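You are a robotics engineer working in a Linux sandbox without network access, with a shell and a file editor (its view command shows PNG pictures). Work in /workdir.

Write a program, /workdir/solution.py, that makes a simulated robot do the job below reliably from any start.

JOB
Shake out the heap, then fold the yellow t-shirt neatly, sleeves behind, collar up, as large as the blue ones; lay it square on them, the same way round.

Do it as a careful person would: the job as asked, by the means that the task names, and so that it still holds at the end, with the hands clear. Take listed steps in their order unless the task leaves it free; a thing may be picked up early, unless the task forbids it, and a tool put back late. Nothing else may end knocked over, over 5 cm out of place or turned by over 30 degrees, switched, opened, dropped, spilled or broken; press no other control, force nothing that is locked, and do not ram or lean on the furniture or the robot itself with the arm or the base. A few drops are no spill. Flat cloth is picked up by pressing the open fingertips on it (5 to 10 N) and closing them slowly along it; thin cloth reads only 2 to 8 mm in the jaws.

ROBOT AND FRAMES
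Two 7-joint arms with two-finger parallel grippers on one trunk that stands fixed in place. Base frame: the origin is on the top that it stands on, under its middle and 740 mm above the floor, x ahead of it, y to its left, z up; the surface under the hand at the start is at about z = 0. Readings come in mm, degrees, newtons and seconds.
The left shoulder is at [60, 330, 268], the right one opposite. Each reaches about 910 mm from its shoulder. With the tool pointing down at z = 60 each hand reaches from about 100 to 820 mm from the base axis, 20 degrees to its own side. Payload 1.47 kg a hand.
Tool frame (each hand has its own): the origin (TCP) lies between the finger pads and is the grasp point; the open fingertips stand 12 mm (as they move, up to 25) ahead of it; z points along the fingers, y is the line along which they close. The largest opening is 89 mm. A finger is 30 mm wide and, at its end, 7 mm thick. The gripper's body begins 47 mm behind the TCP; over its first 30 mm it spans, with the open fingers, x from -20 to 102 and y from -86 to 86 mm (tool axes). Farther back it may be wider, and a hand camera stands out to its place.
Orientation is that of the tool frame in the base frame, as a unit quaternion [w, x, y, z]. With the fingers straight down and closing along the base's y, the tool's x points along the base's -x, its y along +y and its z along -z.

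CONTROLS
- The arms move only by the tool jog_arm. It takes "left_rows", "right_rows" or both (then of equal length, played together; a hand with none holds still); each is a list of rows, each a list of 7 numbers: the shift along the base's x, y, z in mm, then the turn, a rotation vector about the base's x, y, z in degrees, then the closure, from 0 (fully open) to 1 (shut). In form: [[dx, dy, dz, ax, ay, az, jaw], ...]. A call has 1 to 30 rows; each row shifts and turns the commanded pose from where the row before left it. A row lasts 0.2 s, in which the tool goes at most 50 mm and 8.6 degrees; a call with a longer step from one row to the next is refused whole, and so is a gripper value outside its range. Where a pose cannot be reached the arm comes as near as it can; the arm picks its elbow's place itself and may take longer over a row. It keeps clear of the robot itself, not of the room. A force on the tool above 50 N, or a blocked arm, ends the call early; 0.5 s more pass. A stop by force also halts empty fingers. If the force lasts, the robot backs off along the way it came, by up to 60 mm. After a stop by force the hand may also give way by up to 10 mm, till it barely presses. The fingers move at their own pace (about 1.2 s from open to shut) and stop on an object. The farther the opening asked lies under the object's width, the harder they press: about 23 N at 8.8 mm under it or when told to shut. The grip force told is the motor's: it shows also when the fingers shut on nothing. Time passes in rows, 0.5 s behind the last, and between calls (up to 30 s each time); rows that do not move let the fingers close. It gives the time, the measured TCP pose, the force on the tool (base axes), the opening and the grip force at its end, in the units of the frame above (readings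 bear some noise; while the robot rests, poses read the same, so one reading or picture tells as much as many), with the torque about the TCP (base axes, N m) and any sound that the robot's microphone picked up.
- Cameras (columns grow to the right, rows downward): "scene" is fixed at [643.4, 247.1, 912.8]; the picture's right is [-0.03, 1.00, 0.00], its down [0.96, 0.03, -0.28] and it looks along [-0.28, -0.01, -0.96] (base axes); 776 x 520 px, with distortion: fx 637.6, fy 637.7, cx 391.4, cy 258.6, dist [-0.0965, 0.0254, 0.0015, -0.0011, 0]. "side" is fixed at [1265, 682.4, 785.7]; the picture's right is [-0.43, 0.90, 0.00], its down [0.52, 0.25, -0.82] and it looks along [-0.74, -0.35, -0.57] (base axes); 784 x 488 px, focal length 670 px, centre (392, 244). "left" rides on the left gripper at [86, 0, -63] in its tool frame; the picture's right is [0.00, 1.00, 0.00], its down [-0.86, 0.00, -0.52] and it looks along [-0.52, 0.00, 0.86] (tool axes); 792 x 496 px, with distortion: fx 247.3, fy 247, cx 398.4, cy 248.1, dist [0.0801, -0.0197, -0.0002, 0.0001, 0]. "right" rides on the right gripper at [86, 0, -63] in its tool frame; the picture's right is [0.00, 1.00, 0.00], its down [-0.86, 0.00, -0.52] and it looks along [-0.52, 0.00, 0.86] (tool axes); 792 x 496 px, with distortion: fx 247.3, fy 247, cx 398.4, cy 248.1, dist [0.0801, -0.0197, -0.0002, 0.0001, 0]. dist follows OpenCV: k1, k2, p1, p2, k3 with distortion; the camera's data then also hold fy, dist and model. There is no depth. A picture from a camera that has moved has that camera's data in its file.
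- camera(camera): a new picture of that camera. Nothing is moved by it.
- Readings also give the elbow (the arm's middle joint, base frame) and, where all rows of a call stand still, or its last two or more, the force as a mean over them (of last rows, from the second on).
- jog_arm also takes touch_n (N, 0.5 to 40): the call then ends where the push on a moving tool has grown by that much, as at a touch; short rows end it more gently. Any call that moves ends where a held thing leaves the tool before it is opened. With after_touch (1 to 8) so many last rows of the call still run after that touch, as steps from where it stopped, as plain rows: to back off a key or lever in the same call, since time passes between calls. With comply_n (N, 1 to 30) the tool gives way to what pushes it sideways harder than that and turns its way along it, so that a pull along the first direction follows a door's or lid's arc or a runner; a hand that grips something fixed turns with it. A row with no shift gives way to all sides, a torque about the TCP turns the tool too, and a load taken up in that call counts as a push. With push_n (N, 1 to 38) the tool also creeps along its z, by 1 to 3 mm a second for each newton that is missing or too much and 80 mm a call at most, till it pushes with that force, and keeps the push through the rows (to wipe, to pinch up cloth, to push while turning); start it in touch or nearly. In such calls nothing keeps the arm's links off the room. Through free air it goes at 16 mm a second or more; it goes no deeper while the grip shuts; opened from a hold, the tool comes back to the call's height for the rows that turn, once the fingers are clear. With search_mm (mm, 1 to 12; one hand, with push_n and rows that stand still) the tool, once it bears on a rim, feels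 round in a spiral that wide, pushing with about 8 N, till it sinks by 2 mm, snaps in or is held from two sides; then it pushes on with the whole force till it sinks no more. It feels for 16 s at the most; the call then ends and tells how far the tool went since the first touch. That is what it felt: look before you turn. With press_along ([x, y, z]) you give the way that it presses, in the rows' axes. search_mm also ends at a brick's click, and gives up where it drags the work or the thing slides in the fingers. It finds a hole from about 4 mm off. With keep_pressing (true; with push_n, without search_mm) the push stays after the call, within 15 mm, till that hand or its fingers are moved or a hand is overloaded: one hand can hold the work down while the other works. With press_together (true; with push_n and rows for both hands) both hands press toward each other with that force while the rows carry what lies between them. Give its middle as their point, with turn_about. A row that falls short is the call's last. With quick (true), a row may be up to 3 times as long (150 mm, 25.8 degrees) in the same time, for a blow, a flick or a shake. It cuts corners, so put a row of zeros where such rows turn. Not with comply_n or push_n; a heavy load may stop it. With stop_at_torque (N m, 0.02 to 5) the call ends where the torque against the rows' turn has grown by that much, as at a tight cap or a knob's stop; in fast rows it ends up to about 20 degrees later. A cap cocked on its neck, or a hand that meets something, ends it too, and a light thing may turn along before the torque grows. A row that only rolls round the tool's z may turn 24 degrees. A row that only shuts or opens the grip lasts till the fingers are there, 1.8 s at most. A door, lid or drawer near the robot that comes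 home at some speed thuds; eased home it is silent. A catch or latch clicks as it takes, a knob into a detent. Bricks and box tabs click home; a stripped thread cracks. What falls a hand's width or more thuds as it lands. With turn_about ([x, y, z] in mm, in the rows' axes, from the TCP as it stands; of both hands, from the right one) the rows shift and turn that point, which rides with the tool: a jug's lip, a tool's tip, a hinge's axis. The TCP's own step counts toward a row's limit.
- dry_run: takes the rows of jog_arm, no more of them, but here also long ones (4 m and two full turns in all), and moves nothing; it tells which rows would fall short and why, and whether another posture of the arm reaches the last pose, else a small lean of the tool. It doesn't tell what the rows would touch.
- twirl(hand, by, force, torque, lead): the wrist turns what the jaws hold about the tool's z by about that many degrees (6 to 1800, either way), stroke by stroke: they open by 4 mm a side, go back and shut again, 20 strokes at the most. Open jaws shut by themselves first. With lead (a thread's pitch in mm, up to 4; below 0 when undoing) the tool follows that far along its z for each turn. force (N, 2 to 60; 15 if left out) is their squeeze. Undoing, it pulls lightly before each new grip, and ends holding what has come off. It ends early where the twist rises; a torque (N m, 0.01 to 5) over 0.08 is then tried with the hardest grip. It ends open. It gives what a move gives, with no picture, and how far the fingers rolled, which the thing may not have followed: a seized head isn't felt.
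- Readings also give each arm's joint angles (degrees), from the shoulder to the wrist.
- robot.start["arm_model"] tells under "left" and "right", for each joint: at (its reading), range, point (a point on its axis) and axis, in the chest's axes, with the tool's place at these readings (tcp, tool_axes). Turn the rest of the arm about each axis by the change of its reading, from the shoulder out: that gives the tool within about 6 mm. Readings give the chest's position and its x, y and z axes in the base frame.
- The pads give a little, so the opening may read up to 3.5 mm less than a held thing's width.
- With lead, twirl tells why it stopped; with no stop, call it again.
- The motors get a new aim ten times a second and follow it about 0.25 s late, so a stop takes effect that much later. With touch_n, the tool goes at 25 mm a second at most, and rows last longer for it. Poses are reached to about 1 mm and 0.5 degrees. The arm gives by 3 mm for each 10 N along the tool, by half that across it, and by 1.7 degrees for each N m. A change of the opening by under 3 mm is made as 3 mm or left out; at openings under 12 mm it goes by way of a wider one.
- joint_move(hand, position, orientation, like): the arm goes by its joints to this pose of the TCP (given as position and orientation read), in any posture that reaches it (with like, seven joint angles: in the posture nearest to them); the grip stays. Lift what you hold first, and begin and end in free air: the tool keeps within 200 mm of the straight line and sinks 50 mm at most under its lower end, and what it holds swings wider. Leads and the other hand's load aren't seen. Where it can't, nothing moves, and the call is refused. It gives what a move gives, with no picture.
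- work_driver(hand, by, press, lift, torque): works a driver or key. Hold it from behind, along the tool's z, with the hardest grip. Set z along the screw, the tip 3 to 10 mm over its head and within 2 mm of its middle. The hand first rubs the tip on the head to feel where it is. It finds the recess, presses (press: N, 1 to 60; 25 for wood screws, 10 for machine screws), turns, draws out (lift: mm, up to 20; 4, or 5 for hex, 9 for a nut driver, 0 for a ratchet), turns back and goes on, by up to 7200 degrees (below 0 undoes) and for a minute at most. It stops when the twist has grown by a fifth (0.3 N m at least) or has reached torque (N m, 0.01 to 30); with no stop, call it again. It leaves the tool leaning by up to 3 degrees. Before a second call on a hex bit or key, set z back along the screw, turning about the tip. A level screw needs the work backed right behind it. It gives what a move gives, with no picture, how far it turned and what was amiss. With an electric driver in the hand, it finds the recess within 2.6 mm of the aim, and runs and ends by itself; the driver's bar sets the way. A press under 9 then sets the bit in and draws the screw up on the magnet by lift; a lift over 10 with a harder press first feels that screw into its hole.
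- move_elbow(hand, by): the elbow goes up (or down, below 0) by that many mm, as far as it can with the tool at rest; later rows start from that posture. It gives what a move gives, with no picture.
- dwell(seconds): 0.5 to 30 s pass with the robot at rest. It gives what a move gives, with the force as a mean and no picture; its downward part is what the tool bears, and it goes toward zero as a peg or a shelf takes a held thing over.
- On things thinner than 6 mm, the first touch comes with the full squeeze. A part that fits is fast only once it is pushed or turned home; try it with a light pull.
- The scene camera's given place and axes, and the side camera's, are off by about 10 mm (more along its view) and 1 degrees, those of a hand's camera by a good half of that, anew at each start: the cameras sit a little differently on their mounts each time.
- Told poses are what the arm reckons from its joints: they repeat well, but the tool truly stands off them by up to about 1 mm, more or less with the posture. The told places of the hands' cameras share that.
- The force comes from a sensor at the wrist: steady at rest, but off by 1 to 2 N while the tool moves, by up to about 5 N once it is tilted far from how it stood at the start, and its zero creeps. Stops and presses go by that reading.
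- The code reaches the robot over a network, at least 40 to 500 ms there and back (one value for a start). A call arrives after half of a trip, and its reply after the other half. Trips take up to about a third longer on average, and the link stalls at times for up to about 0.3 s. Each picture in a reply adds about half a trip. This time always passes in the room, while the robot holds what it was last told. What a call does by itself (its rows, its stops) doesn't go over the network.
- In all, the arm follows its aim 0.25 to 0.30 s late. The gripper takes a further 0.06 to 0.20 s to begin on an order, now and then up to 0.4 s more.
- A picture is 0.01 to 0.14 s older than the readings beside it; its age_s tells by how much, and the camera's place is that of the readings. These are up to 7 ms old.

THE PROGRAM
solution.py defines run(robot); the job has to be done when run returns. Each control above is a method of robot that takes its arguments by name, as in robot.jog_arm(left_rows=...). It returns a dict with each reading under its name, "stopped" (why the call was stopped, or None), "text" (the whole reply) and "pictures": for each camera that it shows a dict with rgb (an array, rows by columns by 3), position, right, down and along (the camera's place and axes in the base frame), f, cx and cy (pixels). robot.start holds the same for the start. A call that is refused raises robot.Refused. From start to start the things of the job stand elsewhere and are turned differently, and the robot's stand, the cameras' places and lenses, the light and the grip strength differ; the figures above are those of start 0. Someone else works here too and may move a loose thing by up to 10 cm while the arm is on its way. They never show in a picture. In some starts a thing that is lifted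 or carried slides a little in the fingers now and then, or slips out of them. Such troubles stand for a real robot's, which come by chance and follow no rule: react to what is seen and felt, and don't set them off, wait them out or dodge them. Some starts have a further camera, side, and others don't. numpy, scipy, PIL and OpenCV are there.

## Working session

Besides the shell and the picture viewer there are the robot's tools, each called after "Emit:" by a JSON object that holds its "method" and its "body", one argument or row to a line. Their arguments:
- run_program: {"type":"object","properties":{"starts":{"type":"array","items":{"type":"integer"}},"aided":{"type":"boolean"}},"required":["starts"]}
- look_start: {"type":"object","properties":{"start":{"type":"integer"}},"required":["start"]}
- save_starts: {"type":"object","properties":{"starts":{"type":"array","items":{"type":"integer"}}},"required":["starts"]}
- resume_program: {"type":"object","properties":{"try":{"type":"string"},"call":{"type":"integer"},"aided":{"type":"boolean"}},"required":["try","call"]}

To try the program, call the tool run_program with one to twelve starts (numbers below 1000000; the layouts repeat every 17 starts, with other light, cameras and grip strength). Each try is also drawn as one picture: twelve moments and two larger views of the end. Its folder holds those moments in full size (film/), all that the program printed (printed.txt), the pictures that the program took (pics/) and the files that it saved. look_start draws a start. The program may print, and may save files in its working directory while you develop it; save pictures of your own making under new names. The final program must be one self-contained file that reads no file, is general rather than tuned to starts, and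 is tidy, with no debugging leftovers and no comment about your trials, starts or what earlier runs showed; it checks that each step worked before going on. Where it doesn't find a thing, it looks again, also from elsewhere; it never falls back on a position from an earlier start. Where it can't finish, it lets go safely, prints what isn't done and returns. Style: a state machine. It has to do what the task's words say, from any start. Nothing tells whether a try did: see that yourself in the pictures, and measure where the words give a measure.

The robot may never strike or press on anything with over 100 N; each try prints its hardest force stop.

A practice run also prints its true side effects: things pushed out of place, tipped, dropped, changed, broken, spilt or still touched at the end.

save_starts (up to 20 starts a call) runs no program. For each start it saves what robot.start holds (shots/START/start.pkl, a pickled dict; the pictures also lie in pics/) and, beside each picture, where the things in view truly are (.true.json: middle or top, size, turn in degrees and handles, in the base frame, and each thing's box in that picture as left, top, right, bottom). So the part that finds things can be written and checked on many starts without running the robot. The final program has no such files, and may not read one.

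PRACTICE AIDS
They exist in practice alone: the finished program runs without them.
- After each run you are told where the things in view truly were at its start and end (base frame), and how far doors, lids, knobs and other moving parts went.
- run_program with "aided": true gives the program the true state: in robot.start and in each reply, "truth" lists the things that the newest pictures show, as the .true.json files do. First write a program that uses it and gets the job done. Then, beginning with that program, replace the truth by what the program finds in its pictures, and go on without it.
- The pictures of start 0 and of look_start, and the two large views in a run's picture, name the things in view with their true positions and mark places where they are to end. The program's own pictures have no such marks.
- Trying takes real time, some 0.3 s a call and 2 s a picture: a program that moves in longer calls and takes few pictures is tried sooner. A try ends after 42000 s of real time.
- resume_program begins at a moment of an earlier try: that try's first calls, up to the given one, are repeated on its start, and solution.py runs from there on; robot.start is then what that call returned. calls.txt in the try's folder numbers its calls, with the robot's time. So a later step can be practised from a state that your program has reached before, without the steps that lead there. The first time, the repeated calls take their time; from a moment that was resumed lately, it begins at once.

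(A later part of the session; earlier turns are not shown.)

```bash
cd /workdir; export OPENBLAS_NUM_THREADS=1; (python /tmp/s3.py 9 "[(595,-107,202)]"; python /tmp/s3.py 2 "[(582,-40,219)]"; python /tmp/s3.py 14 "[(115,-262,36)]") > /tmp/o1.txt 2>&1 & (python /tmp/s3.py 12 "[(254,157,276)]"; python /tmp/s3.py 16 "[(355,-229,103)]";  python /tmp/s3.py 15 "[(113,260,312)]") > /tmp/o2.txt 2>&1; wait; cat /tmp/o1.txt /tmp/o2.txt; cat dev/lib.py; cat q/done/t05.py; grep -n -A22 "^folding the shirt in half" runs/032_start128/printed.txt | cut -c1-200
```

```text
(595, -107, 202) side ['lr0'] side ['lr0'] half 2 lift 1 misfit 0 10s
(582, -40, 219) side ['lr1'] side ['r0', 'r0'] half 0 lift 0 misfit 0 12s
(115, -262, 36) side ['lr3'] side ['lr4'] half 1 draw 2 misfit 0 13s
(254, 157, 276) side ['lr6'] side ['lr0'] half 1 lift 4 misfit 0 33s
(355, -229, 103) side ['lr8'] side ['l0', 'r6'] half 1 lift 2 misfit 0 46s
(113, 260, 312) side ['lr2'] side ['l2', 'l0'] half 3 lift 4 misfit 0 18s
import glob,pickle,json,sys,time
exec(compile(''.join(open(f).read() for f in sorted(glob.glob('/workdir/src/[a-z]_*.py'))),'/tmp/all_src.py','exec'))
open('/tmp/all_src.py','w').write(''.join(open(f).read() for f in sorted(glob.glob('/workdir/src/[a-z]_*.py'))))
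np.set_printoptions(precision=1,suppress=True,linewidth=160)
ROOMS={**{i:(45,1019,442) for i in(0,1,8,11)},**{i:(-45,519,543) for i in(3,4,5,12,13,16)},**{i:(-45,618,542) for i in(2,6,7,10)},9:(-45,718,543),14:(135,310,440),15:(45,420,440)}
def start(i): return pickle.load(open(f'/workdir/shots/{i}/start.pkl','rb'))
def arms_of(s): return {h:Arm(s['arm_model'][h],np.array(s['chest position']),h=='left') for h in HANDS}
def loadview(f):
    p=json.load(open(f.replace('.png','.json'))); p['rgb']=cv2.imread(f)[...,::-1].copy(); return View(p)
def recs(f):
    with open(f,'rb') as fh:
        while True:
            try: yield pickle.load(fh)
            except EOFError: return
L=Lab(robot,3,485,-2,39); st=L.check_packet()
p=L.room.pile; L.room.pile=Box(p.at((32,-12)),p.angle+9,p.size,p.height)
st=L.step(State.CARRY); L.room.pile=p
L.go(st,most=5); L.body.look('scene')
217:folding the shirt in half
218-  TAKE 10 keys strain 0.6 cost 12 l[158, -206, 13]>[588, -21, 29] lean 25 r[218, -342, 14]>[644, -146, 29] lean 30
219-146 joint_move right  | think 5.5 real 12/2800 t 308.3(+8.9)  l[278, -48, 273] w88.4 f0 r[230, -357, 140] w88.8 f1 dq 0
220-147 joint_move left  | think 0.0 real 7/2807 t 312.1(+3.8)  l[165, -190, 140] w88.4 f1 r[230, -357, 140] w88.8 f1 dq 4
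221-  DRY every row is in reach
222-148 camera left  | think 0.0 real 2/2810 t 312.1(+0.0) 
223-  AIM left [-3.  -1.5] 0s
224-149 camera right  | think 0.5 real 3/2813 t 312.1(+0.0) 
225-  AIM right [ 0.  -1.5] 0s
226-150 jog_arm 4  | think 0.4 real 8/2821 t 315.5(+3.4)  l[158, -198, 37] w38.0 f1 r[229, -351, 37] w38.3 f1
227-151 jog_arm 4 push | think 0.0 real 31/2852 t 317.6(+2.1)  l[172, -206, 32] w4.0 f4 r[235, -337, 33] w4.0 f1
228-  PINCH l w4.0 z10 r w4.0 z12 0s
229-152 camera left  | think 0.0 real 8/2861 t 317.6(+0.0) 
230-153 jog_arm 23  | think 0.0 real 129/2990 t 324.1(+6.5)  l[574, -16, 49] w3.6 f0 r[651, -163, 48] w4.0 f1
231-154 camera side  | think 0.0 real 9/2999 t 324.1(+0.0) 
232-155 jog_arm 8  | think 0.0 real 51/3050 t 327.1(+3.0)  l[585, 4, 156] w88.8 f1 r[676, -170, 155] w88.8 f1
233-checking the folded shirt
234-156 joint_move left  | think 1.7 real 10/3062 t 331.3(+4.2)  l[199, -26, 215] w88.8 f1 r[676, -170, 155] w88.8 f1 dq 0
235-157 joint_move left  | think 0.0 real 5/3067 t 333.1(+1.8)  l[34, 135, 191] w88.8 f2 r[676, -170, 155] w88.8 f1 dq 0
236-158 joint_move right  | think 0.0 real 8/3075 t 335.9(+2.8)  l[34, 135, 191] w88.8 f1 r[250, -142, 210] w88.8 f0 dq 3
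237-159 joint_move right  | think 0.0 real 5/3080 t 337.4(+1.5)  l[33, 135, 191] w88.8 f1 r[124, 55, 497] w88.8 f3 dq 5
238-160 joint_move right  | think 0.0 real 17/3097 t 343.7(+6.3)  l[34, 135, 191] w88.8 f1 r[-110, 148, 284] w88.8 f1 dq 2
239-161 camera right  | think 0.0 real 2/3099 t 343.7(+0.0) 
```

```bash
cd /workdir; cat > dev/lab2.py <<'EOF'
"""resume experiments on the transfer: the next file in /workdir/q is run"""
import sys,os; sys.path.insert(0,'/workdir/dev')
import lib,traceback,hooks,b1
from lib import *
from aid import Logged
class Wrap:
    def __init__(s,robot,n):
        s.r=robot; s.Refused=robot.Refused; s.start={**start(n),**{k:v for k,v in robot.start.items() if k!='pictures'}}
    def __getattr__(s,name): return getattr(s.r,name)
class Lab(b1.B1):
    def __init__(s,robot,n,x,y,a,folds):
        r=Logged(Wrap(robot,n)); r.t=r.start.get('time',0); super().__init__(r); f=f'/workdir/data/pile_{n}.pkl'
        if os.path.exists(f): s.eyes.first_sight=pickle.load(open(f,'rb')); s.room.pile=s.eyes.first_sight[0]
        else: s.eyes.find_pile(); pickle.dump(s.eyes.first_sight,open(f,'wb'))
        p=s.room.pile; print('  PILE',p.origin,round(p.angle,1),p.size,r.blue)
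        s.folder,s.carrier=Folder(s.handler,p.size),Carrier(s.handler,p.size)
        s.frame,s.folds,s.tries,s.side=Frame([x,y,0],a),dict(folds),{1:1,-1:1},-1
        s.expected=s.frame.at(pattern(folds)); s.handlings=8; s.planned_for=p; s.spread=None; s.peek=()
    def plan_ahead(s):
        if s.spread is not None: super().plan_ahead()
    def start_over(s,reason): return Job.start_over(s,reason)
    def lay_down(s,course,speed,lifted=False):
        if not (lifted and s.peek): return super().lay_down(course,speed,lifted)
        for stage in s.peek:
            s.handler.move(course,[stage],speed)
            for cam in ('left','right',s.cam): s.body.look(cam)
            print('  PEEK',stage,[round(s.body.width(h),1) for h in HANDS],{k:s.robot.yellow.get(k) for k in('own_corners','neck')},flush=True)
        stages=np.arange(int(s.peek[-1])+1,course.count-2)
        s.handler.carry(course,stages[:-4],speed); s.body.look(s.cam); s.handler.carry(course,stages[-4:],speed); s.handler.let_go(course)
    def go(s,state=State.CHECK_SIDES,most=9):
        for _ in range(most):
            print(state.value,flush=True)
            if state in (State.DONE,State.SHAKE_OUT): break
            state=s.step(state)
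        s.body.look(s.cam); return state
def run(robot):
    for f in sorted(glob.glob('/workdir/q/*.py')):
        g=f.replace('/q/','/q/done/')
        try: os.rename(f,g)
        except OSError: continue
        print('EXPERIMENT',os.path.basename(f),time.strftime('%H:%M:%S'))
        env=dict(globals()); env['robot']=robot
        try: exec(open(g).read(),env)
        except Exception: traceback.print_exc(file=sys.stdout)
        print('END',time.strftime('%H:%M:%S')); return
EOF
cat > q/u01.py <<'EOF'
L=Lab(robot,128,603,-95,203.8,{1:98,-1:94}); L.peek=(2,3)
st=L.go()
print('RESTART',time.strftime('%H:%M:%S'))
if st is State.DONE: L.start_over('test')
L.planned_for=None; L.plan_ahead()
st=L.step(State.SHAKE_OUT); st=L.step(st); print(st, L.robot.blue)
EOF
cp /tmp/stub_lab2.py solution.py; cat src/h_holds.py
```

```text
# ---------------------------------------------------------------- choosing how to take up the crumpled shirt

ANYWHERE = 0.1          # the worth of a hold at any part that is no corner
HEAP_DEPTH = 17.0       # how far inside the edge of crumpled cloth the middle of the jaws is set


def landmarks(outline):
    """For each point of the rim, how likely a hem corner, a sleeve tip and a shoulder lies just inside it.
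    A small network that was taught on simulated crumpled shirts passes what each point sees along the rim."""
    weights = iter(np.sinh(np.frombuffer(base64.b85decode("".join(WEIGHTS.split())), np.int8) / 24) / 20)

    def take(rows, columns=40):
        return np.fromiter(weights, float, rows * columns).reshape(rows, columns)

    def layer(values, columns=40):
        return values @ take(values.shape[1], columns) + take(1, columns)

    state = np.maximum(layer(outline.features()), 0)
    for stride in (1, 3, 9, 20, 2, 6):
        taps = [np.roll(state, -stride * step, 0) for step in range(-2, 3)] + [state.mean(0)]
        state = state + np.maximum(layer(sum(tap * gain for tap, gain in zip(taps, take(6)))), 0)
    return dict(zip("HSA", 1 / (1 + np.exp(-layer(state, 3).T))))


class Choice:
    """Grips to take the shirt up by, the hold that they are hoped to give, and how sure that is.
    The span between the hands is that of the hold, unless the cloth between the grips lies straight.
    With the face of the shirt known, the first grip is at its side 1."""

    def __init__(self, hold, grips, sureness, worth, straight=False, face=0):
        self.hold, self.grips, self.sureness, self.worth, self.straight, self.face = hold, grips, sureness, worth, straight, face
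        self.span = norm(grips[0].held - grips[1].held) if straight else hold.span

    def keeping_side(self, grips):
        """At which side the left hand must end for the back to come up; 0 if that is not known."""
        return self.face if grips.get("left") is self.grips[0] else -self.face

    def face_after(self, laying, grips):
        return self.keeping_side(grips) * laying.side


class Shaker:
    """Plans the handlings that bring the shirt from a heap to lying flat with its back up."""

    def __init__(self, handler):
        self.handler, self.room = handler, handler.room
        self.used = []          # the holds so far, and the area that the shirt covered before each
        self.missed = []        # where the jaws have found no cloth since then
        self.hem = None         # the frame and the face of the shirt, if it was last laid down by its hem for sure

    def freshness(self, hold, spread):
        """A hold counts for less each time that it has lately failed to spread the shirt."""
        areas = [area for _, area in self.used[1:]] + [spread.area]
        alike = (HOLDS["HH"], SWAP) if hold is SWAP else (hold,)
        vain = sum(last in alike and after < 1.1 * before for (last, before), after in list(zip(self.used, areas))[-4:])
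        return 1 if spread.flat else (0.75 if spread.open or self.hem else 0.55) ** vain

    def usable(self, middles):
        usable = self.handler.footing(middles) > 22
        for place in self.missed:
            usable &= norm((middles - place)[..., :2]) > 20
        return usable & (np.minimum(*(reach.cost(middles) for reach in self.handler.reach.values())) < 25)

    def choices(self, outline, spread):
        hem = (spread.frame, spread.face) if spread.open else self.hem
        found = self.hem_choices(outline, *hem) if hem else []
        hem_found, middles, peaks = bool(found), outline.rim + HEAP_DEPTH * outline.inward, []
        usable = self.usable(middles) & (outline.inside(middles + HEAP_DEPTH * outline.inward) > 3)
        for part, chances in landmarks(outline).items():
            chances = (chances + norm(outline.rim - outline.centre) / 1e4) * usable * self.handler.rng.uniform(0.9, 1, len(chances))
            for _ in range(3):
                best = chances.argmax()
                if chances[best]:
                    edge = outline.rim[best] + (self.room.ground(middles[best]) + 6) * UP
                    peaks.append((part, min(chances[best], 0.99), Grip(edge, -outline.inward[best], HEAP_DEPTH, 30)))
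                chances = chances * (norm(middles - middles[best]) > 70)
        found += [Choice(ONE_HAND, [grip], chance, ANYWHERE + (ONE_HAND.worth - ANYWHERE) * chance) for _, chance, grip in peaks]
        for (part, a, first), (partner, b, second) in itertools.combinations(peaks, 2):
            hold = HOLDS["".join(sorted(part + partner))]
            if 170 < norm(first.middle - second.middle) < hold.span + 60 and not (hem_found and hold is HOLDS["HH"]):
                found.append(Choice(hold, [first, second], a * b, hold.worth * a * b + 1.8 * ANYWHERE * (a + b - 2 * a * b)))
        return found

    def hem_choices(self, outline, frame, face):
        """The choices of the hem corners, if they show where the frame has them."""
        ways = {side: heading(frame.angle + 180 + DIAGONAL * side) for side in (1, -1)}
        tips = [outline.tip(frame.at((side * HEM[0], 0)), way) for side, way in ways.items()]
        grips = [Grip(tip + (self.room.ground(tip) + 3) * UP, way, 12) for tip, way in zip(tips, ways.values())]
        corners = frame.local(np.array(tips))
        if np.abs(np.abs(corners) - HEM).max() > 75 or not self.usable(np.array([grip.middle for grip in grips])).all():
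            return []
        straight = norm(tips[0] - tips[1]) > 2 * HEM[0] - 18
        return [Choice(hold, grips, 1, 1.2 * hold.worth, straight, face) for hold in (HOLDS["HH"], SWAP)[:1 + abs(face)]]

    def taken(self, choice, area):
        """Keep in mind how the shirt, which covered so much, has been taken up."""
        self.used.append((choice.hold, area))
        self.hem = None

    def laid(self, choice, laying, grips):
        if choice.sureness == 1:
            self.hem = laying.spot, choice.face_after(laying, grips)

    def plan(self, outline, spread, spots):
        """The best choice, laying and course. A laying that may be the last is checked for the folds that follow."""
        for _ in range(3):
            choice, laying, course = self.best(outline, spread, spots)
            last = choice.sureness == 1 and choice.hold is not SWAP and choice.face_after(laying, course.grips) >= 0
            if not last or spots.bears_out(laying.spot):
                break
        return choice, laying, course

    def best(self, outline, spread, spots):
        """The choice, laying and course that promise to get the shirt flat soonest."""
        handler, plans = self.handler, []
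        ways = [(0.4 * cost - 3 * HANDLING * choice.worth * self.freshness(choice.hold, spread), choice, grips)
                for choice in self.choices(outline, spread) for cost, grips in handler.hands_for(choice.grips)]
        ways.sort(key=by_cost)
        for first in range(0, min(len(ways), 24), 6):
            for cost, choice, grips in ways[first:first + 6]:
                liking = spots.liking(choice.hold, choice.sureness, choice.keeping_side(grips))
                plans += [(cost + 0.4 * lay + rank, choice, grips, laying)
                          for rank, (lay, laying) in enumerate(spots.layings(grips, choice.hold, liking))]
            plans.sort(key=by_cost)
            best = None
            for cost, choice, grips, laying in plans[:12]:
                if best and cost > best[0]:
                    break
                course = handler.plan(grips, functools.partial(laying.keys, handler.bases, grips, choice.span))
                if course and (not best or cost + max(course.strain - 3, 0) < best[0]):
                    best = cost + max(course.strain - 3, 0), choice, laying, course
            if best:
                return best[1:]
            del plans[:12]
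        raise NoWay("the arms cannot take the shirt up")
```

Emit:
{"method": "resume_program", "body": {
  "try": "032_start128",
  "call": 151,
  "aided": true
}}

```text
start 128: the program ran to its end; ended at 516 s after 100 calls; force stops 0; side effects: none; picture: runs/033_start128/film.png
truly, at the start (base frame, mm): yellow t-shirt middle [276.0, -337.0, 35.0], its own corners (two of the hem, then the upper outer ends) [[203.0, -369.0, 2.0], [264.0, -315.0, 1.0], [337.0, -417.0, 1.0], [189.0, -300.0, 3.0]], the middle of its top edge [383.0, -340.0, 2.0], 17% lying open; comb set box middle [499.0, -60.0, 713.0], turned -45.0 degrees; hair oil box middle [559.0, 0.0, 720.0], turned -45.0 degrees
truly, at the end (base frame, mm): yellow t-shirt middle [495.0, -157.0, 14.0], its own corners (two of the hem, then the upper outer ends) [[629.0, -115.0, 22.0], [393.0, -111.0, 24.0], [316.0, -22.0, 1.0], [515.0, -120.0, 6.0]], the middle of its top edge [597.0, -72.0, 3.0], 36% lying open; comb set box middle [499.0, -60.0, 713.0], turned -45.0 degrees; hair oil box middle [559.0, 0.0, 720.0], turned -45.0 degrees
neck': [-116.0, 199.0, 48.0], 'corners': [[-117.0, -36.0, 59.0], [-51.0, 175.0, 57.0], [-198.0, 253.0, 57.0], [-306.0, 61.0, 56.0]]} BLUE [-163.0, 122.0, 31.0] 61.0
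done
79 camera side  | think 1.2 real 3/1542 t 454.8(+0.0) 
RESTART 07:08:00
  TROUBLE 'test'
  SEE 4 area 47504 open 0 flat 0 face 0 [] None TRUE open 0.27 top 79.0 cross 0 clock 1530
  REHEARSE [610, -101] 204 folding -6.4 10s
  HOLD one sure 0.32  spot [653, -144] 180 side 1 keep 0 lift 1 strain 2.7 cost 28 l[-186, 225, 51]>[618, -144, 12] lean 13 7s
80 joint_move right  | think 26.0 real 49/1617 t 482.6(+27.8)  l[274, 185, 232] w88.8 f1 r[187, -312, 253] w88.8 f3 dq 0
81 joint_move right  | think 0.0 real 5/1622 t 484.4(+1.8)  l[274, 185, 232] w88.8 f1 r[478, -458, 332] w88.8 f1 dq 1
82 joint_move left  | think 0.0 real 4/1625 t 486.6(+2.2)  l[-4, 197, 138] w88.8 f1 r[478, -456, 330] w88.8 f0 dq 1
83 joint_move left  | think 0.0 real 4/1630 t 489.0(+2.4)  l[-182, 216, 180] w88.8 f1 r[478, -456, 330] w88.8 f0 dq 3
  DRY every row is in reach
84 camera left  | think 0.0 real 2/1632 t 489.0(+0.0) 
  AIM left [-1.5  1.5] 0s
85 jog_arm 8  | think 0.8 real 17/1650 t 492.5(+3.5)  l[-191, 229, 77] w45.5 f1 r[478, -456, 330] w88.8 f0
86 jog_arm 4 push | think 0.0 real 60/1709 t 495.0(+2.5)  l[-198, 210, 76] w9.9 f11 r[478, -456, 330] w88.8 f0
  PINCH l w9.9 z51 0s
87 jog_arm 7  | think 0.0 real 78/1788 t 497.2(+2.2)  l[-170, 233, 169] w8.9 f2 r[478, -456, 330] w88.8 f0
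88 jog_arm 10  | think 0.1 real 84/1872 t 500.1(+2.9)  l[28, -95, 546] w8.2 f1 r[478, -456, 330] w88.8 f1
89 jog_arm 20  | think 0.1 real 132/2004 t 504.9(+4.8)  l[613, -139, 38] w8.2 f3 r[478, -456, 331] w88.8 f0
90 camera side  | think 0.0 real 8/2012 t 504.9(+0.0) 
91 jog_arm 6  | think 0.0 real 44/2056 t 507.4(+2.5)  l[640, -137, 140] w88.8 f1 r[478, -456, 330] w88.8 f0
92 joint_move left  | think 0.8 real 11/2067 t 510.6(+3.2)  l[391, -11, 160] w88.8 f1 r[478, -456, 330] w88.8 f0 dq 0
93 joint_move left  | think 0.0 real 5/2073 t 512.5(+1.9)  l[180, -33, 305] w88.8 f1 r[478, -456, 330] w88.8 f0 dq 2
94 joint_move right  | think 0.0 real 4/2076 t 514.1(+1.6)  l[180, -33, 305] w88.8 f1 r[347, -186, 490] w88.8 f1 dq 1
95 camera right  | think 0.0 real 2/2078 t 514.1(+0.0) 
96 camera left  | think 0.0 real 2/2080 t 514.1(+0.0) 
97 camera scene  | think 0.0 real 2/2082 t 514.1(+0.0) 
  SEE 5 area 62600 open 0 flat 0 face 0 [] None TRUE open 0.36 top 55.0 cross 10 clock 2070
State.SHAKE_OUT BLUE [-163.0, 122.0, 31.0] 61.0
END 07:17:00
```

```bash
cd /workdir; ls q; grep -v "camera\|joint_move\|DRY" runs/033_start128/printed.txt | cut -c1-330 | head -70; ls runs/033_start128 runs/033_start128/pics | tr '\n' ' '
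```

```text
done
EXPERIMENT u01.py 06:42:17
clock 06:42:17
room -45.0 723 546
  NECK top 123 contrast 0.061
  NECK top 112 contrast 0.009
  NECK top 123 contrast 0.006
  NECK top 112 contrast 0.014
  NECK top 123 contrast 0.043
  NECK top 112 contrast 0.010
  NECK top 123 contrast 0.007
  NECK top 112 contrast 0.009
  PILE [-162.9  119.4    0. ] 62.0 [216.5 245.9] BLUE [-164.0, 121.0, 31.0] 61.0
checking the folded sides
  FOLDS {1: 97, -1: 95} FOLD_HALF [598, -95] 203.7 TRUE open 0.52 top 39.0 cross 39
    profile 1 91 93 97 98 100 100 100 101 101 101 100 99 97 97 96 96 96 93
    profile -1 86 91 94 97 95 95 95 96 95 96 96 96 95 94 95 95 96 96
folding the shirt in half
  TAKE 10 keys strain 1.6 cost 9 l[153, -208, 10]>[573, -27, 26] lean 15 r[215, -343, 14]>[627, -154, 29] lean 31
  AIM left [0. 0.] 0s
  AIM right [ 3.  -1.5] 0s
29 jog_arm 5  | think 0.4 real 8/164 t 362.0(+3.7)  l[151, -201, 35] w37.6 f1 r[229, -351, 38] w37.6 f1
30 jog_arm 4 push | think 0.0 real 37/201 t 364.1(+2.1)  l[167, -203, 31] w3.3 f5 r[234, -337, 34] w4.0 f1
  PINCH l w3.3 z7 r w4.0 z12 0s
32 jog_arm 16  | think 0.0 real 170/382 t 369.3(+5.2)  l[566, -21, 47] w2.6 f1 r[636, -167, 51] w3.6 f1
34 jog_arm 7  | think 0.0 real 101/499 t 372.8(+3.5)  l[577, 3, 155] w88.8 f1 r[662, -174, 155] w88.8 f1
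checking the folded shirt
  NECK top 109 contrast 0.077
  NECK top 109 contrast 0.077
  PACKET at [734.4 103.7] turn -35.4 size [206.  233.9] want [216.5 245.9] misfit 778 {'size': 0.55, 'sticking out': 0.16, 'corners': 0.55, 'creases': 0.0, 'collar': 0.39} own [ 535.7 -131.2] 26.8 pile [-162.3  119.5] 62.2 clock 544
    TRUE {'centre': [522.0, -133.0, 15.0], 'size': None, 'yaw': None, 'top_z': 39.0, 'neck': [619.0, -92.0, 6.0], 'corners': [[672.0, -151.0, 2.0], [588.0, 14.0, 8.0], [385.0, -87.0, 27.0], [470.0, -271.0, 21.0]]} BLUE [-164.0, 121.0, 31.0] 61.0
bringing the folded shirt onto the pile
  TAKE 15 keys strain 0.4 cost 6 l[579, -15, 9]>[-189, 223, 65] lean 19 r[642, -154, 10]>[-79, 158, 63] lean 20
  AIM left [7.5 4.5] 0s
  AIM right [4.5 6. ] 0s
54 jog_arm 5  | think 0.5 real 27/646 t 417.1(+3.8)  l[583, -4, 39] w55.4 f1 r[651, -155, 40] w56.4 f1
55 jog_arm 4 push | think 0.0 real 103/749 t 419.3(+2.2)  l[579, -21, 32] w32.7 f8 r[630, -151, 31] w20.5 f4
  PINCH l w32.7 z9 r w20.5 z8 0s
57 jog_arm 2  | think 0.0 real 79/860 t 421.8(+2.5)  l[536, -41, 92] w7.3 f1 r[599, -172, 92] w6.3 f1
  PEEK 2 [7.3, 6.3] {'own_corners': [[567.0, -61.0, 64.0], [602.0, -139.0, 86.0], [508.0, -113.0, 6.0], [551.0, -139.0, 41.0]], 'neck': [586.0, -107.0, 66.0]}
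61 jog_arm 3  | think 0.0 real 42/936 t 424.5(+2.7)  l[444, -86, 203] w7.3 f1 r[511, -219, 196] w6.3 f1
  PEEK 3 [7.3, 6.3] {'own_corners': [[476.0, -111.0, 177.0], [512.0, -186.0, 191.0], [464.0, -141.0, 81.0], [463.0, -193.0, 118.0]], 'neck': [494.0, -155.0, 172.0]}
65 jog_arm 24  | think 0.0 real 296/1265 t 431.4(+6.9)  l[-306, 40, 280] w7.3 f1 r[-179, -8, 272] w5.9 f4
67 jog_arm 12  | think 0.0 real 165/1445 t 435.9(+4.5)  l[-200, 227, 87] w7.3 f0 r[-70, 160, 86] w5.3 f1
69 jog_arm 8  | think 0.0 real 41/1496 t 438.9(+3.0)  l[-210, 270, 192] w88.8 f1 r[-35, 170, 191] w88.8 f0
checking the folded shirt
  NECK top 109 contrast 0.062
  NECK top 109 contrast 0.062
  PACKET at [ 3.5 -6.8] turn -0.7 size [215.3 234.7] want [216.5 245.9] misfit 11 {'size': 0.51, 'sticking out': 0.43, 'corners': 0.71, 'creases': 0.0, 'collar': 0.49} own [-162.4  111.9] 61.5 pile [-162.3  119.5] 62.2 clock 1527
    TRUE {'centre': [-170.0, 100.0, 55.0], 'size': None, 'yaw': None, 'top_z': 79.0, 'neck': [-116.0, 199.0, 48.0], 'corners': [[-117.0, -36.0, 59.0], [-51.0, 175.0, 57.0], [-198.0, 253.0, 57.0], [-306.0, 61.0, 56.0]]} BLUE [-163.0, 122.0, 31.0] 61.0
done
RESTART 07:08:00
  TROUBLE 'test'
  SEE 4 area 47504 open 0 flat 0 face 0 [] None TRUE open 0.27 top 79.0 cross 0 clock 1530
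  REHEARSE [610, -101] 204 folding -6.4 10s
  HOLD one sure 0.32  spot [653, -144] 180 side 1 keep 0 lift 1 strain 2.7 cost 28 l[-186, 225, 51]>[618, -144, 12] lean 13 7s
  AIM left [-1.5  1.5] 0s
85 jog_arm 8  | think 0.8 real 17/1650 t 492.5(+3.5)  l[-191, 229, 77] w45.5 f1 r[478, -456, 330] w88.8 f0
86 jog_arm 4 push | think 0.0 real 60/1709 t 495.0(+2.5)  l[-198, 210, 76] w9.9 f11 r[478, -456, 330] w88.8 f0
  PINCH l w9.9 z51 0s
87 jog_arm 7  | think 0.0 real 78/1788 t 497.2(+2.2)  l[-170, 233, 169] w8.9 f2 r[478, -456, 330] w88.8 f0
88 jog_arm 10  | think 0.1 real 84/1872 t 500.1(+2.9)  l[28, -95, 546] w8.2 f1 r[478, -456, 330] w88.8 f1
89 jog_arm 20  | think 0.1 real 132/2004 t 504.9(+4.8)  l[613, -139, 38] w8.2 f3 r[478, -456, 331] w88.8 f0
91 jog_arm 6  | think 0.0 real 44/2056 t 507.4(+2.5)  l[640, -137, 140] w88.8 f1 r[478, -456, 330] w88.8 f0
  SEE 5 area 62600 open 0 flat 0 face 0 [] None TRUE open 0.36 top 55.0 cross 10 clock 2070
State.SHAKE_OUT BLUE [-163.0, 122.0, 31.0] 61.0
END 07:17:00
runs/033_start128: c01.jpg c02.jpg c03.jpg c04.jpg calls.txt film film.png log.pkl pics printed.txt seen.pkl solution.py  runs/033_start128/pics: 182_scene.json 182_scene.png 183_scene.json 183_scene.png 184_left.json 184_left.png 185_right.json 185_right.png 191_right.json 191_right.png 192_left.json 192_left.png 193_scene.json 193_scene.png 195_right.json 195_right.png 196_left.json 196_left.png 197_scene.json 197_scene.png 203_right.json 203_right.png 204_left.json 204_left.png 205_scene.json 205_scene.png 210_left.json 210_left.png 211_right.json 211_right.png 215_left.json 215_left.png 217_side.json 217_side.png 224_right.json 224_right.png 225_left.json 225_left.png 226_scene.json 226_scene.png 229_left.json 229_left.png 230_right.json 230_right.png 231_scene.json 231_scene.png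 238_left.json 238_left.png 239_right.json 239_right.png 243_left.json 243_left.png 245_left.json 245_left.png 246_right.json 246_right.png 247_side.json 247_side.png 249_left.json 249_left.png 250_right.json 250_right.png 251_side.json 251_side.png 253_side.json 253_side.png 255_side.json 255_side.png 264_right.json 264_right.png 265_left.json 265_left.png 266_scene.json 266_scene.png 267_side.json 267_side.png 274_left.json 274_left.png 280_side.json 280_side.png 286_right.json 286_right.png 287_left.json 287_left.png 288_scene.json 288_scene.png 
```

```bash
cd /workdir; export OPENBLAS_NUM_THREADS=1; python dev/z.py 3 600 033_start128/pics/229_left.png 033_start128/pics/243_left.png 033_start128/pics/247_side.png 033_start128/pics/251_side.png 033_start128/pics/255_side.png 033_start128/pics/264_right.png 033_start128/pics/265_left.png 033_start128/pics/267_side.png 033_start128/pics/245_left.png
```

```text
(no output)
```

View /tmp/m.jpg

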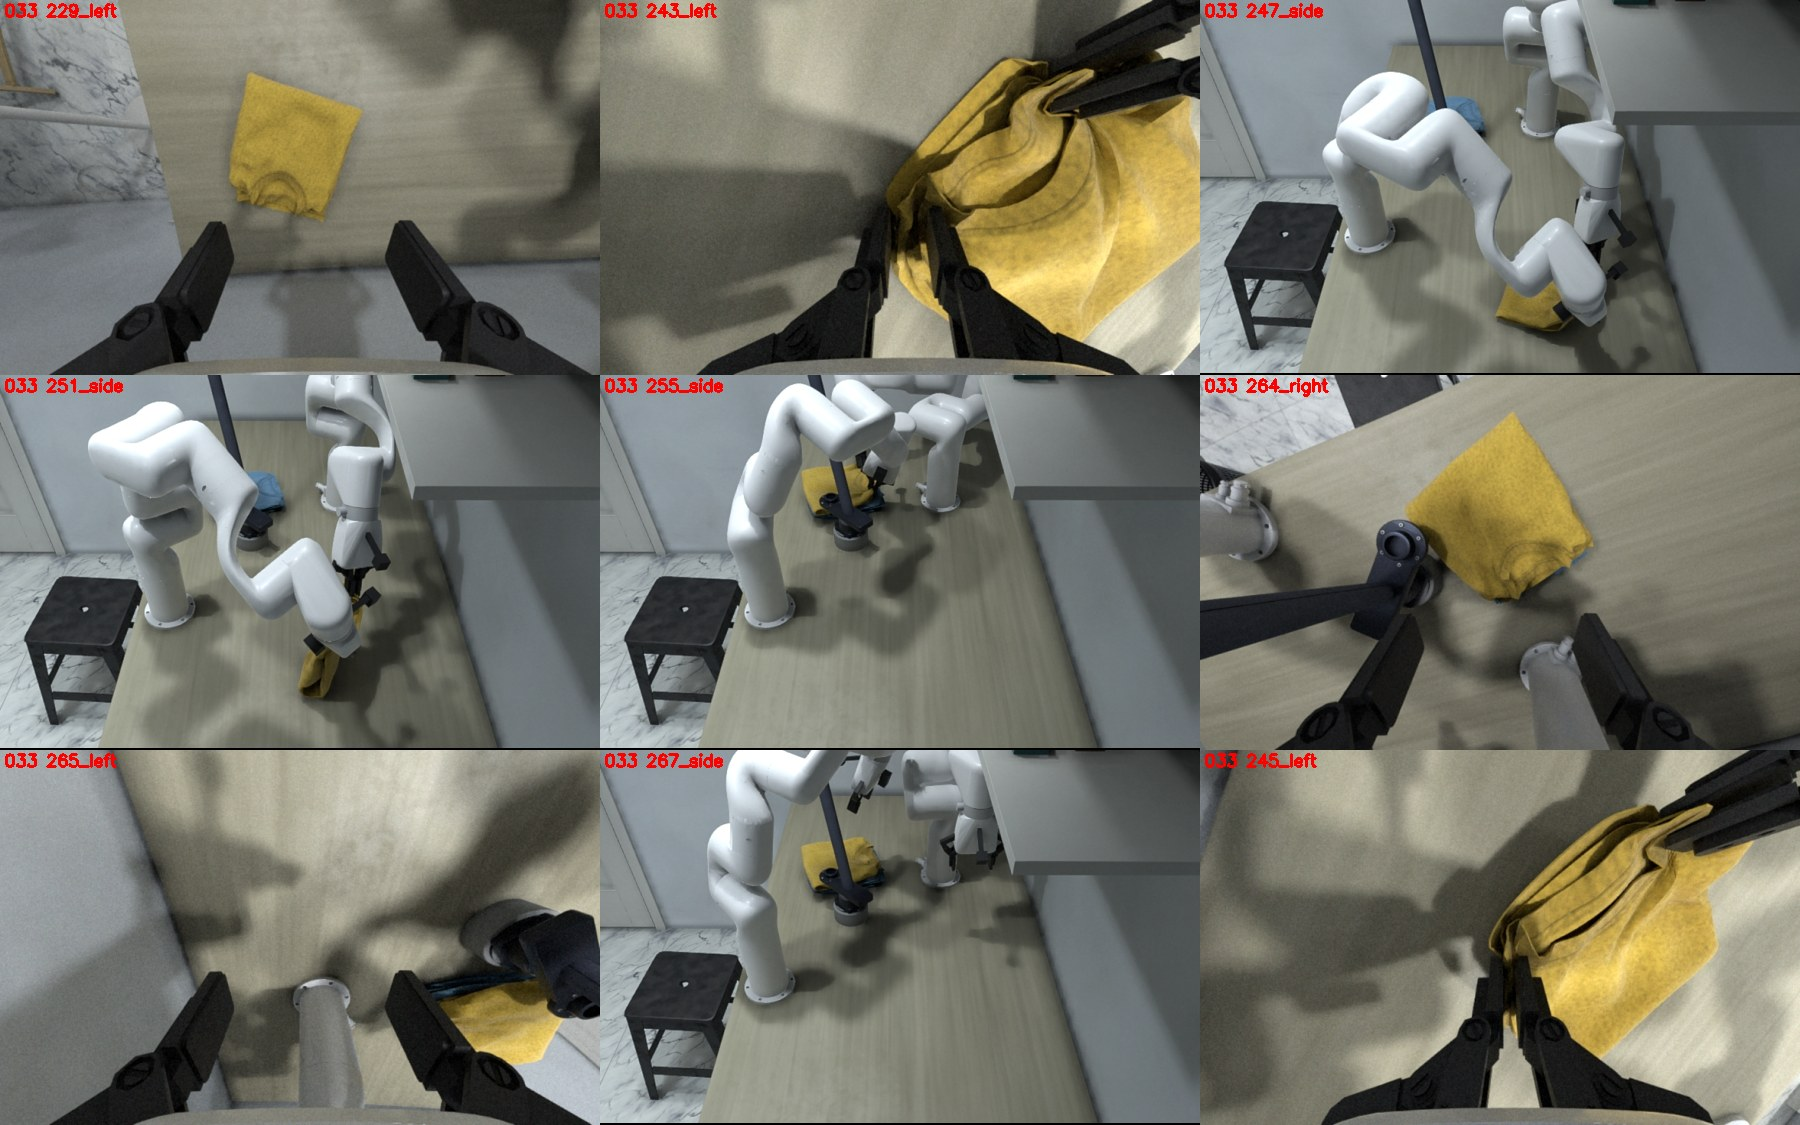

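```bash
cd /workdir; export OPENBLAS_NUM_THREADS=1; python - <<'EOF'
import sys; sys.path.insert(0,'dev')
from lib import *
R=list(recs('runs/033_start128/log.pkl'))
for i in (29,54,55,56,85):
    n,k,r=R[i]
    print(i+1,n,{a:b for a,b in k.items()} if n=='jog_arm' and i!=56 else '',r.get('text','')[:900].replace('\n',' | '),'\n')
EOF
sed -n 60,157p src/c_body.py; python /tmp/p8.py 033_start128
```

```text
30 jog_arm {'left_rows': [[0.0, 0.0, 0.0, 0.0, 0.0, 0.0, 0.5730337078651686], [0.0, 0.0, 0.0, 0.0, 0.0, 0.0, 0.5730337078651686], [0.0, 0.0, 0.0, 0.0, 0.0, 0.0, 0.5730337078651686], [14.404679635321145, -1.291644866592037, 0.0, 0.0, 0.0, 0.0, 1.0]], 'right_rows': [[0.0, 0.0, 0.0, 0.0, 0.0, 0.0, 0.5730337078651686], [0.0, 0.0, 0.0, 0.0, 0.0, 0.0, 0.5730337078651686], [0.0, 0.0, 0.0, 0.0, 0.0, 0.0, 0.5730337078651686], [4.834838693639682, 14.254114943271077, 0.0, 0.0, 0.0, 0.0, 1.0]], 'push_n': 5, 'press_along': [0, 0, -1]} time: 364.1 | left_position: [166.6, -203.0, 31.4] | left_orientation: [-0.058, -0.663, 0.735, -0.127] | left_force: [1.6, 0.0, 5.2] | left_ft_torque: [-0.1, -0.01, -0.04] | left_width: 3.3 | left_gripper_force: 28.0 | left_joint angles: [48.7, 28.9, 27.7, 123.6, -43.4, 18.7, 15.7] | left_elbow: [162.0, 177.0, 502.0] | right_position: [234.4, -336.8, 33.8] | right_orientation: [-0.087, 0.952, -0.145, -0.256] | right_force: [0.4, 0.1, 0.4] | right_ft_torque: [0.03, 0.07, 0.02] | right_width: 4.0 | right_gripper_force: 28.2 | right_joint angles: [-80.6, -18.1, 73.7, 160.9, 29.1, 60.4, -17.8] | right_elbow: [97.0, -246.0, 551.0] | left joints allow a turn about the tool's z of: [210.0, -230.0] | right joints allow a turn about the tool's z of: [170.0, -160.0] | chest position: [-0.1, -0.1, 268.0] | chest axes: [[1.0, 0.0, 0.0], [0.0, 1.0, 0.0], [0.0, 0.0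, 1.0]] 

55 jog_arm {'left_rows': [[0.0, 0.0, 0.0, 0.0, 0.0, 0.0, 0.3707865168539326], [0.0, 0.0, 0.0, 0.0, 0.0, 0.0, 0.3707865168539326], [0.0, 0.0, 0.0, 0.0, 0.0, 0.0, 0.3707865168539326], [-6.235480052147295, -19.97044803838005, 0.0, 0.0, 0.0, 0.0, 1.0]], 'right_rows': [[0.0, 0.0, 0.0, 0.0, 0.0, 0.0, 0.3707865168539326], [0.0, 0.0, 0.0, 0.0, 0.0, 0.0, 0.3707865168539326], [0.0, 0.0, 0.0, 0.0, 0.0, 0.0, 0.3707865168539326], [-20.38789880928539, 3.961758498194598, 0.0, 0.0, 0.0, 0.0, 1.0]], 'push_n': 8, 'press_along': [0, 0, -1]} time: 419.3 | left_position: [579.0, -20.9, 32.3] | left_orientation: [0.139, 0.978, -0.134, 0.084] | left_force: [0.8, 3.7, 6.7] | left_ft_torque: [0.14, 0.05, -0.04] | left_width: 32.7 | left_gripper_force: 2.3 | left_joint angles: [44.3, 37.9, -12.9, 103.3, 38.8, 28.8, -13.1] | left_elbow: [225.8, 184.9, 468.0] | right_position: [630.1, -151.0, 31.1] | right_orientation: [-0.18, 0.768, 0.614, 0.013] | right_force: [0.6, -0.1, 4.2] | right_ft_torque: [-0.02, 0.25, 0.04] | right_width: 20.5 | right_gripper_force: 1.8 | right_joint angles: [4.2, 45.1, 9.0, 85.7, 14.8, 58.9, -74.8] | right_elbow: [303.2, -304.1, 438.0] | left joints allow a turn about the tool's z of: [220.0, -200.0] | right joints allow a turn about the tool's z of: [270.0, -130.0] | chest position: [-0.2, -0.1, 268.0] | chest axes: [[1.0, 0.0, 0.0002], [0.0, 1.0, 0.0], [-0.0002, 0.0, 1.0]] 

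56 camera  taken 

57 jog_arm  time: 421.8 | left_position: [535.8, -41.0, 91.9] | left_orientation: [0.118, 0.979, -0.11, 0.127] | left_force: [0.4, 0.2, -0.6] | left_ft_torque: [-0.11, -0.02, -0.02] | left_width: 7.3 | left_gripper_force: 26.1 | left_joint angles: [57.3, 26.6, -20.2, 113.9, 30.5, 24.0, 1.6] | left_elbow: [169.8, 191.9, 508.0] | right_position: [599.3, -171.5, 91.9] | right_orientation: [-0.23, 0.752, 0.616, 0.05] | right_force: [0.8, 0.2, 0.1] | right_ft_torque: [0.03, 0.14, 0.04] | right_width: 6.3 | right_gripper_force: 11.8 | right_joint angles: [-3.3, 34.0, 12.8, 95.6, 21.0, 62.1, -82.4] | right_elbow: [265.9, -330.0, 482.1] | left joints allow a turn about the tool's z of: [240.0, -190.0] | right joints allow a turn about the tool's z of: [270.0, -140.0] | chest position: [-0.1, -0.1, 268.0] | chest axes: [[1.0, 0.0, 0.0], [0.0, 1.0, 0.0], [0.0, 0.0, 1.0]] 

86 jog_arm {'left_rows': [[0.0, 0.0, 0.0, 0.0, 0.0, 0.0, 0.4831460674157303], [0.0, 0.0, 0.0, 0.0, 0.0, 0.0, 0.4831460674157303], [0.0, 0.0, 0.0, 0.0, 0.0, 0.0, 0.4831460674157303], [-5.896156522470392, -17.166741388941432, 0.0, 0.0, 0.0, 0.0, 1.0]], 'push_n': 5, 'press_along': [0, 0, -1]} time: 495.0 | left_position: [-198.5, 210.5, 75.6] | left_orientation: [0.073, 0.98, -0.158, 0.097] | left_force: [0.9, -1.3, 10.4] | left_ft_torque: [-0.24, 0.1, -0.05] | left_width: 9.9 | left_gripper_force: 25.4 | left_joint angles: [98.0, -37.4, 72.1, 158.8, 32.3, 46.7, 120.4] | left_elbow: [33.0, 500.0, 511.0] | right_position: [477.5, -456.1, 330.2] | right_orientation: [0.001, 0.998, -0.064, 0.0] | right_force: [-0.2, -0.2, 0.3] | right_ft_torque: [0.04, -0.01, -0.01] | right_width: 88.8 | right_gripper_force: 0.1 | right_joint angles: [12.2, -9.5, -26.4, 109.2, -4.3, 79.2, -5.8] | right_elbow: [63.0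, -353.0, 565.1] | left joints allow a turn about the tool's z of: [330.0, -80.0] | chest position: [-0.1, -0.1, 268.0] | chest axes: [[1.0, -0.0001, -0.0001], [0.0001, 1.0, 0.0001], [0.0001, -0.0001, 1.0]] 

        return np.radians(self.now[hand + "_joint angles"])

    def spheres(self, hand):
        return self.arms[hand].spheres(self.posture(hand)[None])[0]

    def width(self, hand):
        return self.now[hand + "_width"]

    def swing(self, hand, goal, splits=3):
        """Go straight by the joints to a posture, in pieces that keep the tool near a straight line."""
        start = self.posture(hand)
        if np.abs(goal - start).max() < 0.02:
            return
        steps = np.linspace(0, 1, 13)[:, None]
        path, frames = self.arms[hand].pose(start + steps * (goal - start))
        direct = (segment_distance(path, path[0], path[-1]).max() < 150
                  and path[:, 2].min() > min(path[0, 2], path[-1, 2]) - 35)
        if (direct or not splits) and self.arms[hand].plain(goal[None])[0]:
            x, y, z, w = Rotation.from_matrix(frames[-1]).as_quat()
            with contextlib.suppress(self.robot.Refused):
                reply = self.call("joint_move", hand=hand, position=(path[-1] - TIP * frames[-1, :, 2]).tolist(),
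                                  orientation=[float(w), float(x), float(y), float(z)],
                                  like=np.degrees(goal).tolist())
                if reply["stopped"]:
                    raise Trouble(f"the {hand} arm was stopped: {reply['stopped']}")
                return
        if not splits:
            Rows(self, [hand]).to({hand: (path[-1], frames[-1])}).play()
            return
        self.swing(hand, (start + goal) / 2, splits - 1)
        if np.abs(self.posture(hand) - (start + goal) / 2).max() < 0.2:
            self.swing(hand, goal, splits - 1)


class Rows:
    """Rows for one hand or both, built from poses and then played."""

    def __init__(self, body, hands):
        self.body = body
        self.poses = {hand: body.pose(hand) for hand in hands}
        self.opening = {hand: body.opening[hand] for hand in hands}
        self.rows = {hand: [] for hand in hands}

    def to(self, poses, speed=240.0, opening=None, least=1):
        """Go to the poses at a speed in mm/s, the jaws going evenly to an opening, or each to its own."""
        shifts = {hand: place - self.poses[hand][0] - TIP * (frame - self.poses[hand][1])[:, 2]
                  for hand, (place, frame) in poses.items()}
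        turns = {hand: np.degrees(turn_between(self.poses[hand][1], poses[hand][1])) for hand in poses}
        count = max(least, *(int(np.ceil(max(norm(shifts[hand]) * 5 / speed, norm(turns[hand]) / max(8.2, speed / 30))))
                             for hand in poses))
        for hand in poses:
            goal = self.opening[hand] if opening is None else each(opening, hand)
            for gap in np.linspace(self.opening[hand], goal, count + 1)[1:]:
                self.rows[hand].append(np.r_[shifts[hand] / count, turns[hand] / count, 1 - gap / WIDEST])
            self.poses[hand], self.opening[hand] = poses[hand], goal
        return self

    def by(self, shift, speed=240.0, opening=None, least=1):
        """Shift all hands alike, or each by its own shift."""
        return self.to({hand: (place + each(shift, hand), frame) for hand, (place, frame) in self.poses.items()},
                       speed, opening, least)

    def along(self, course, stages, speeds):
        for stage, speed in zip(stages, np.broadcast_to(speeds, len(stages))):
            self.to(course.poses(stage), speed)
        return self

    def rest(self, count):
        return self.by(np.zeros(3), least=count)

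    def shortfall(self):
        """By how many mm the robot foresees that the rows would fall short."""
        with contextlib.suppress(self.body.robot.Refused):
            reply = self.body.robot.dry_run(**{hand + "_rows": np.array(rows).tolist() for hand, rows in self.rows.items()})
            return max(map(float, re.findall(r"short by ([\d.]+) mm", reply["text"])), default=0)
        return 0

    def play(self, **options):
        rows = {hand: np.array(rows) for hand, rows in self.rows.items()}
        aims = {hand: np.array(self.body.now[hand + "_position"]) for hand in rows}
        for first in range(0, len(next(iter(rows.values()))), 30):
            part = {hand: rows[hand][first:first + 30] for hand in rows}
            if any(norm(r[:, :3]).max() > 49.9 or norm(r[:, 3:6]).max() > 8.5 for r in part.values()):
                options["quick"] = True
            reply = self.body.call("jog_arm", **{hand + "_rows": part[hand].tolist() for hand in part}, **options)
            for hand in part:
                reached = part[hand][-1, 6] == part[hand][0, 6] or not reply["stopped"]
                self.body.opening[hand] = (1 - part[hand][-1, 6]) * WIDEST if reached else self.body.width(hand)
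            if "left the tool" in (reply["stopped"] or ""):
                raise Slip("the cloth has slipped out of a hand")
            if reply["stopped"] and "touch_n" not in options:
                raise Trouble(f"the move was stopped: {reply['stopped']}")
            if reply["stopped"]:
                return
            for hand in part:
                aims[hand] = aims[hand] + part[hand][:, :3].sum(0)
                if "push_n" not in options and norm(reply[hand + "_position"] - aims[hand]) > 45:
                    raise Trouble(f"the {hand} hand did not get where it was sent")Traceback (most recent call last):
  File "/tmp/p8.py", line 25, in <module>
    for no,n,own,ang,pile,T,B,vs in collect(runs):
                                    ~~~~~~~^^^^^^
  File "/tmp/p8.py", line 14, in collect
    V=V or run_views(run,no)
           ~~~~~~~~~^^^^^^^^
  File "/workdir/dev/views.py", line 13, in run_views
    cam=args['camera']; f=files[k]; k+=1; assert cam in f,(f,cam)
                                                 ^^^^^^^^
AssertionError: ('/workdir/runs/033_start128/pics/183_scene.png', 'left')
```

```bash
cd /workdir; export OPENBLAS_NUM_THREADS=1; python - <<'EOF'
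import sys; sys.path.insert(0,'dev')
from lib import *
rows=[]
for run in sorted(glob.glob('runs/03[123]_*/log.pkl')):
    R=list(recs(run)); t=0
    for i,(n,k,r) in enumerate(R):
        if n=='jog_arm' and 'push_n' in k:
            nxt=[x for x in R[i+1:i+4] if x[0]=='jog_arm']
            for h in HANDS:
                if h+'_rows' in k:
                    op=(1-k[h+'_rows'][0][6])*89
                    rows.append((run[5:17],round(op),r[h+'_width'],r[h+'_gripper_force'],nxt[0][2][h+'_width'] if nxt else -1,round(r['time']-t,1)))
        t=r.get('time',t)
import collections
by=collections.defaultdict(list)
for r in rows: by[r[1]].append(r)
for op in sorted(by):
    a=by[op]; print(op,len(a),'unfinished',sum(x[3]<12 for x in a),[(x[0][9:],x[2],x[3],x[4]) for x in a if x[3]<12][:14])
print([ (x[0][9:],x[2],x[3],x[4],x[5]) for x in by[56]])
EOF
sed -n 1,58p src/c_body.py
```

```text
29 1 unfinished 0 []
30 19 unfinished 7 [('106', 4.7, 9.6, 3.9), ('113', 3.7, 6.1, 3.7), ('104', 2.4, 7.4, 1.9), ('112', 4.0, 8.8, 4.0), ('112', 2.4, 7.6, 2.4), ('114', 4.4, 6.5, 4.0), ('128', 3.3, 7.7, 2.6)]
36 49 unfinished 6 [('109', 5.1, 3.2, 3.2), ('109', 4.5, 11.3, 3.8), ('109', 4.8, 6.1, 4.5), ('105', 3.5, 9.2, 3.5), ('112', 5.5, 5.4, 5.2), ('128', 3.3, 11.9, 2.6)]
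38 20 unfinished 1 [('113', 4.1, 8.4, 3.7)]
42 9 unfinished 5 [('111', 6.1, 7.5, 3.5), ('105', 5.5, 11.2, 4.7), ('105', 3.1, 10.8, 2.3), ('112', 12.0, 1.4, 4.8), ('112', 10.0, 1.2, 4.8)]
46 101 unfinished 50 [('106', 7.0, 7.0, 4.7), ('106', 5.5, 3.3, 5.1), ('109', 4.8, 6.2, 4.5), ('109', 4.8, 8.7, 3.8), ('110', 5.2, 11.6, 3.9), ('110', 9.9, 0.7, 3.9), ('111', 5.5, 11.5, 4.3), ('111', 6.1, 6.7, 4.1), ('111', 5.5, 11.0, 4.1), ('111', 5.5, 11.5, 4.9), ('111', 5.5, 8.7, 4.3), ('111', 4.1, 5.4, 4.1), ('111', 5.5, 2.8, 4.3), ('113', 5.9, 6.3, 4.4)]
56 20 unfinished 8 [('111', 6.7, 4.4, 4.1), ('104', 5.1, 10.9, 4.0), ('114', 15.6, 2.4, 7.6), ('118', 5.1, 9.9, 3.5), ('118', 6.7, 11.8, 6.4), ('128', 16.5, 3.6, 6.9), ('128', 32.7, 2.3, 7.3), ('128', 20.5, 1.8, 6.3)]
[('111', 6.4, 16.2, 5.2, 2.5), ('111', 6.7, 4.4, 4.1, 2.5), ('113', 6.3, 21.2, 5.9, 2.8), ('113', 7.8, 26.1, 6.7, 2.8), ('104', 6.7, 18.3, 6.4, 2.6), ('104', 5.1, 10.9, 4.0, 2.6), ('105', 6.2, 16.5, 5.5, 2.3), ('105', 5.5, 12.1, 4.3, 2.3), ('112', 6.0, 14.3, 4.8, 2.5), ('112', 5.2, 19.3, 4.8, 2.5), ('114', 6.4, 13.1, 4.8, 2.4), ('114', 15.6, 2.4, 7.6, 2.4), ('118', 6.1, 13.2, 4.8, 2.5), ('118', 5.1, 9.9, 3.5, 2.5), ('118', 6.7, 11.8, 6.4, 2.7), ('118', 5.8, 16.6, 4.8, 2.7), ('128', 7.3, 14.9, 5.9, 2.6), ('128', 16.5, 3.6, 6.9, 2.6), ('128', 32.7, 2.3, 7.3, 2.2), ('128', 20.5, 1.8, 6.3, 2.2)]


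# ---------------------------------------------------------------- the controls

WIDEST = 89.0
CAMERA_PLACE = np.array([86.0, 0.0, -63.0 - TIP])
CAMERA_AXES = np.array([[0, 1, 0], [-0.857, 0, -0.515], [-0.515, 0, 0.857]])
# The outline of an open finger as its hand's camera sees it, from the middle of its pad.
FINGER_OUTLINE = np.array([(-14.8, 0.4, -18), (-14.8, 0.4, 12), (14.8, 0.4, 12), (14.8, 8.3, 12), (14.8, 8.5, -4)])


def camera_shift(view, opening):
    """How far a hand's camera sits off its told place, in its own axes, by where the dark fingers show."""
    corners = FINGER_OUTLINE + [0, opening / 2, -TIP]
    points = np.concatenate([np.linspace(a, b, 8)[1:-1] for a, b in zip(corners, corners[1:])])
    along = np.repeat(np.diff(corners, axis=0), 6, 0)
    local = (np.r_[points, points * [1, -1, 1]] - CAMERA_PLACE) @ CAMERA_AXES.T
    outward = unit(np.cross(np.r_[along, -along * [1, -1, 1]] @ CAMERA_AXES.T, local))
    shade, shift = np.log(view.rgb.mean(2, dtype=np.float32) + 10), np.zeros(3)
    for step, reach in ((2.5, 2.5), (0.8, 1.0), (0.25, 0.6)):
        shifts = shift + step * np.array(list(itertools.product(range(-7, 8), repeat=3)))
        smooth = cv2.GaussianBlur(shade, (0, 0), reach)
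        beside, on = (cv2.remap(smooth, view.pixels(local - shifts[:, None] + d * outward), None, cv2.INTER_LINEAR)
                      for d in (reach, -reach))
        contrast = np.tanh(beside - on).mean(1)
        shift = shifts[contrast.argmax()]
    return shift * (contrast.max() > 0.3)


def each(value, hand):
    return value[hand] if isinstance(value, dict) else value


class Body:
    """The robot's controls with its newest readings."""

    def __init__(self, robot):
        self.robot, self.now = robot, robot.start
        chest = np.array(robot.start["chest position"], float)
        self.arms = {hand: Arm(robot.start["arm_model"][hand], chest, hand == "left") for hand in HANDS}
        self.opening = {hand: WIDEST for hand in HANDS}
        self.camera_shifts = {hand: camera_shift(View(robot.start["pictures"][hand]), robot.start[hand + "_width"])
                              for hand in HANDS}

    def call(self, control, **arguments):
        self.now = getattr(self.robot, control)(**arguments)
        return self.now

    def look(self, camera):
        view = View(self.robot.camera(camera=camera)["pictures"][camera])
        view.position += self.camera_shifts.get(camera, np.zeros(3)) @ view.axes
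        return view

    def pose(self, hand):
        w, x, y, z = self.now[hand + "_orientation"]
        frame = Rotation.from_quat([x, y, z, w]).as_matrix()
        return self.now[hand + "_position"] + TIP * frame[:, 2], frame
```

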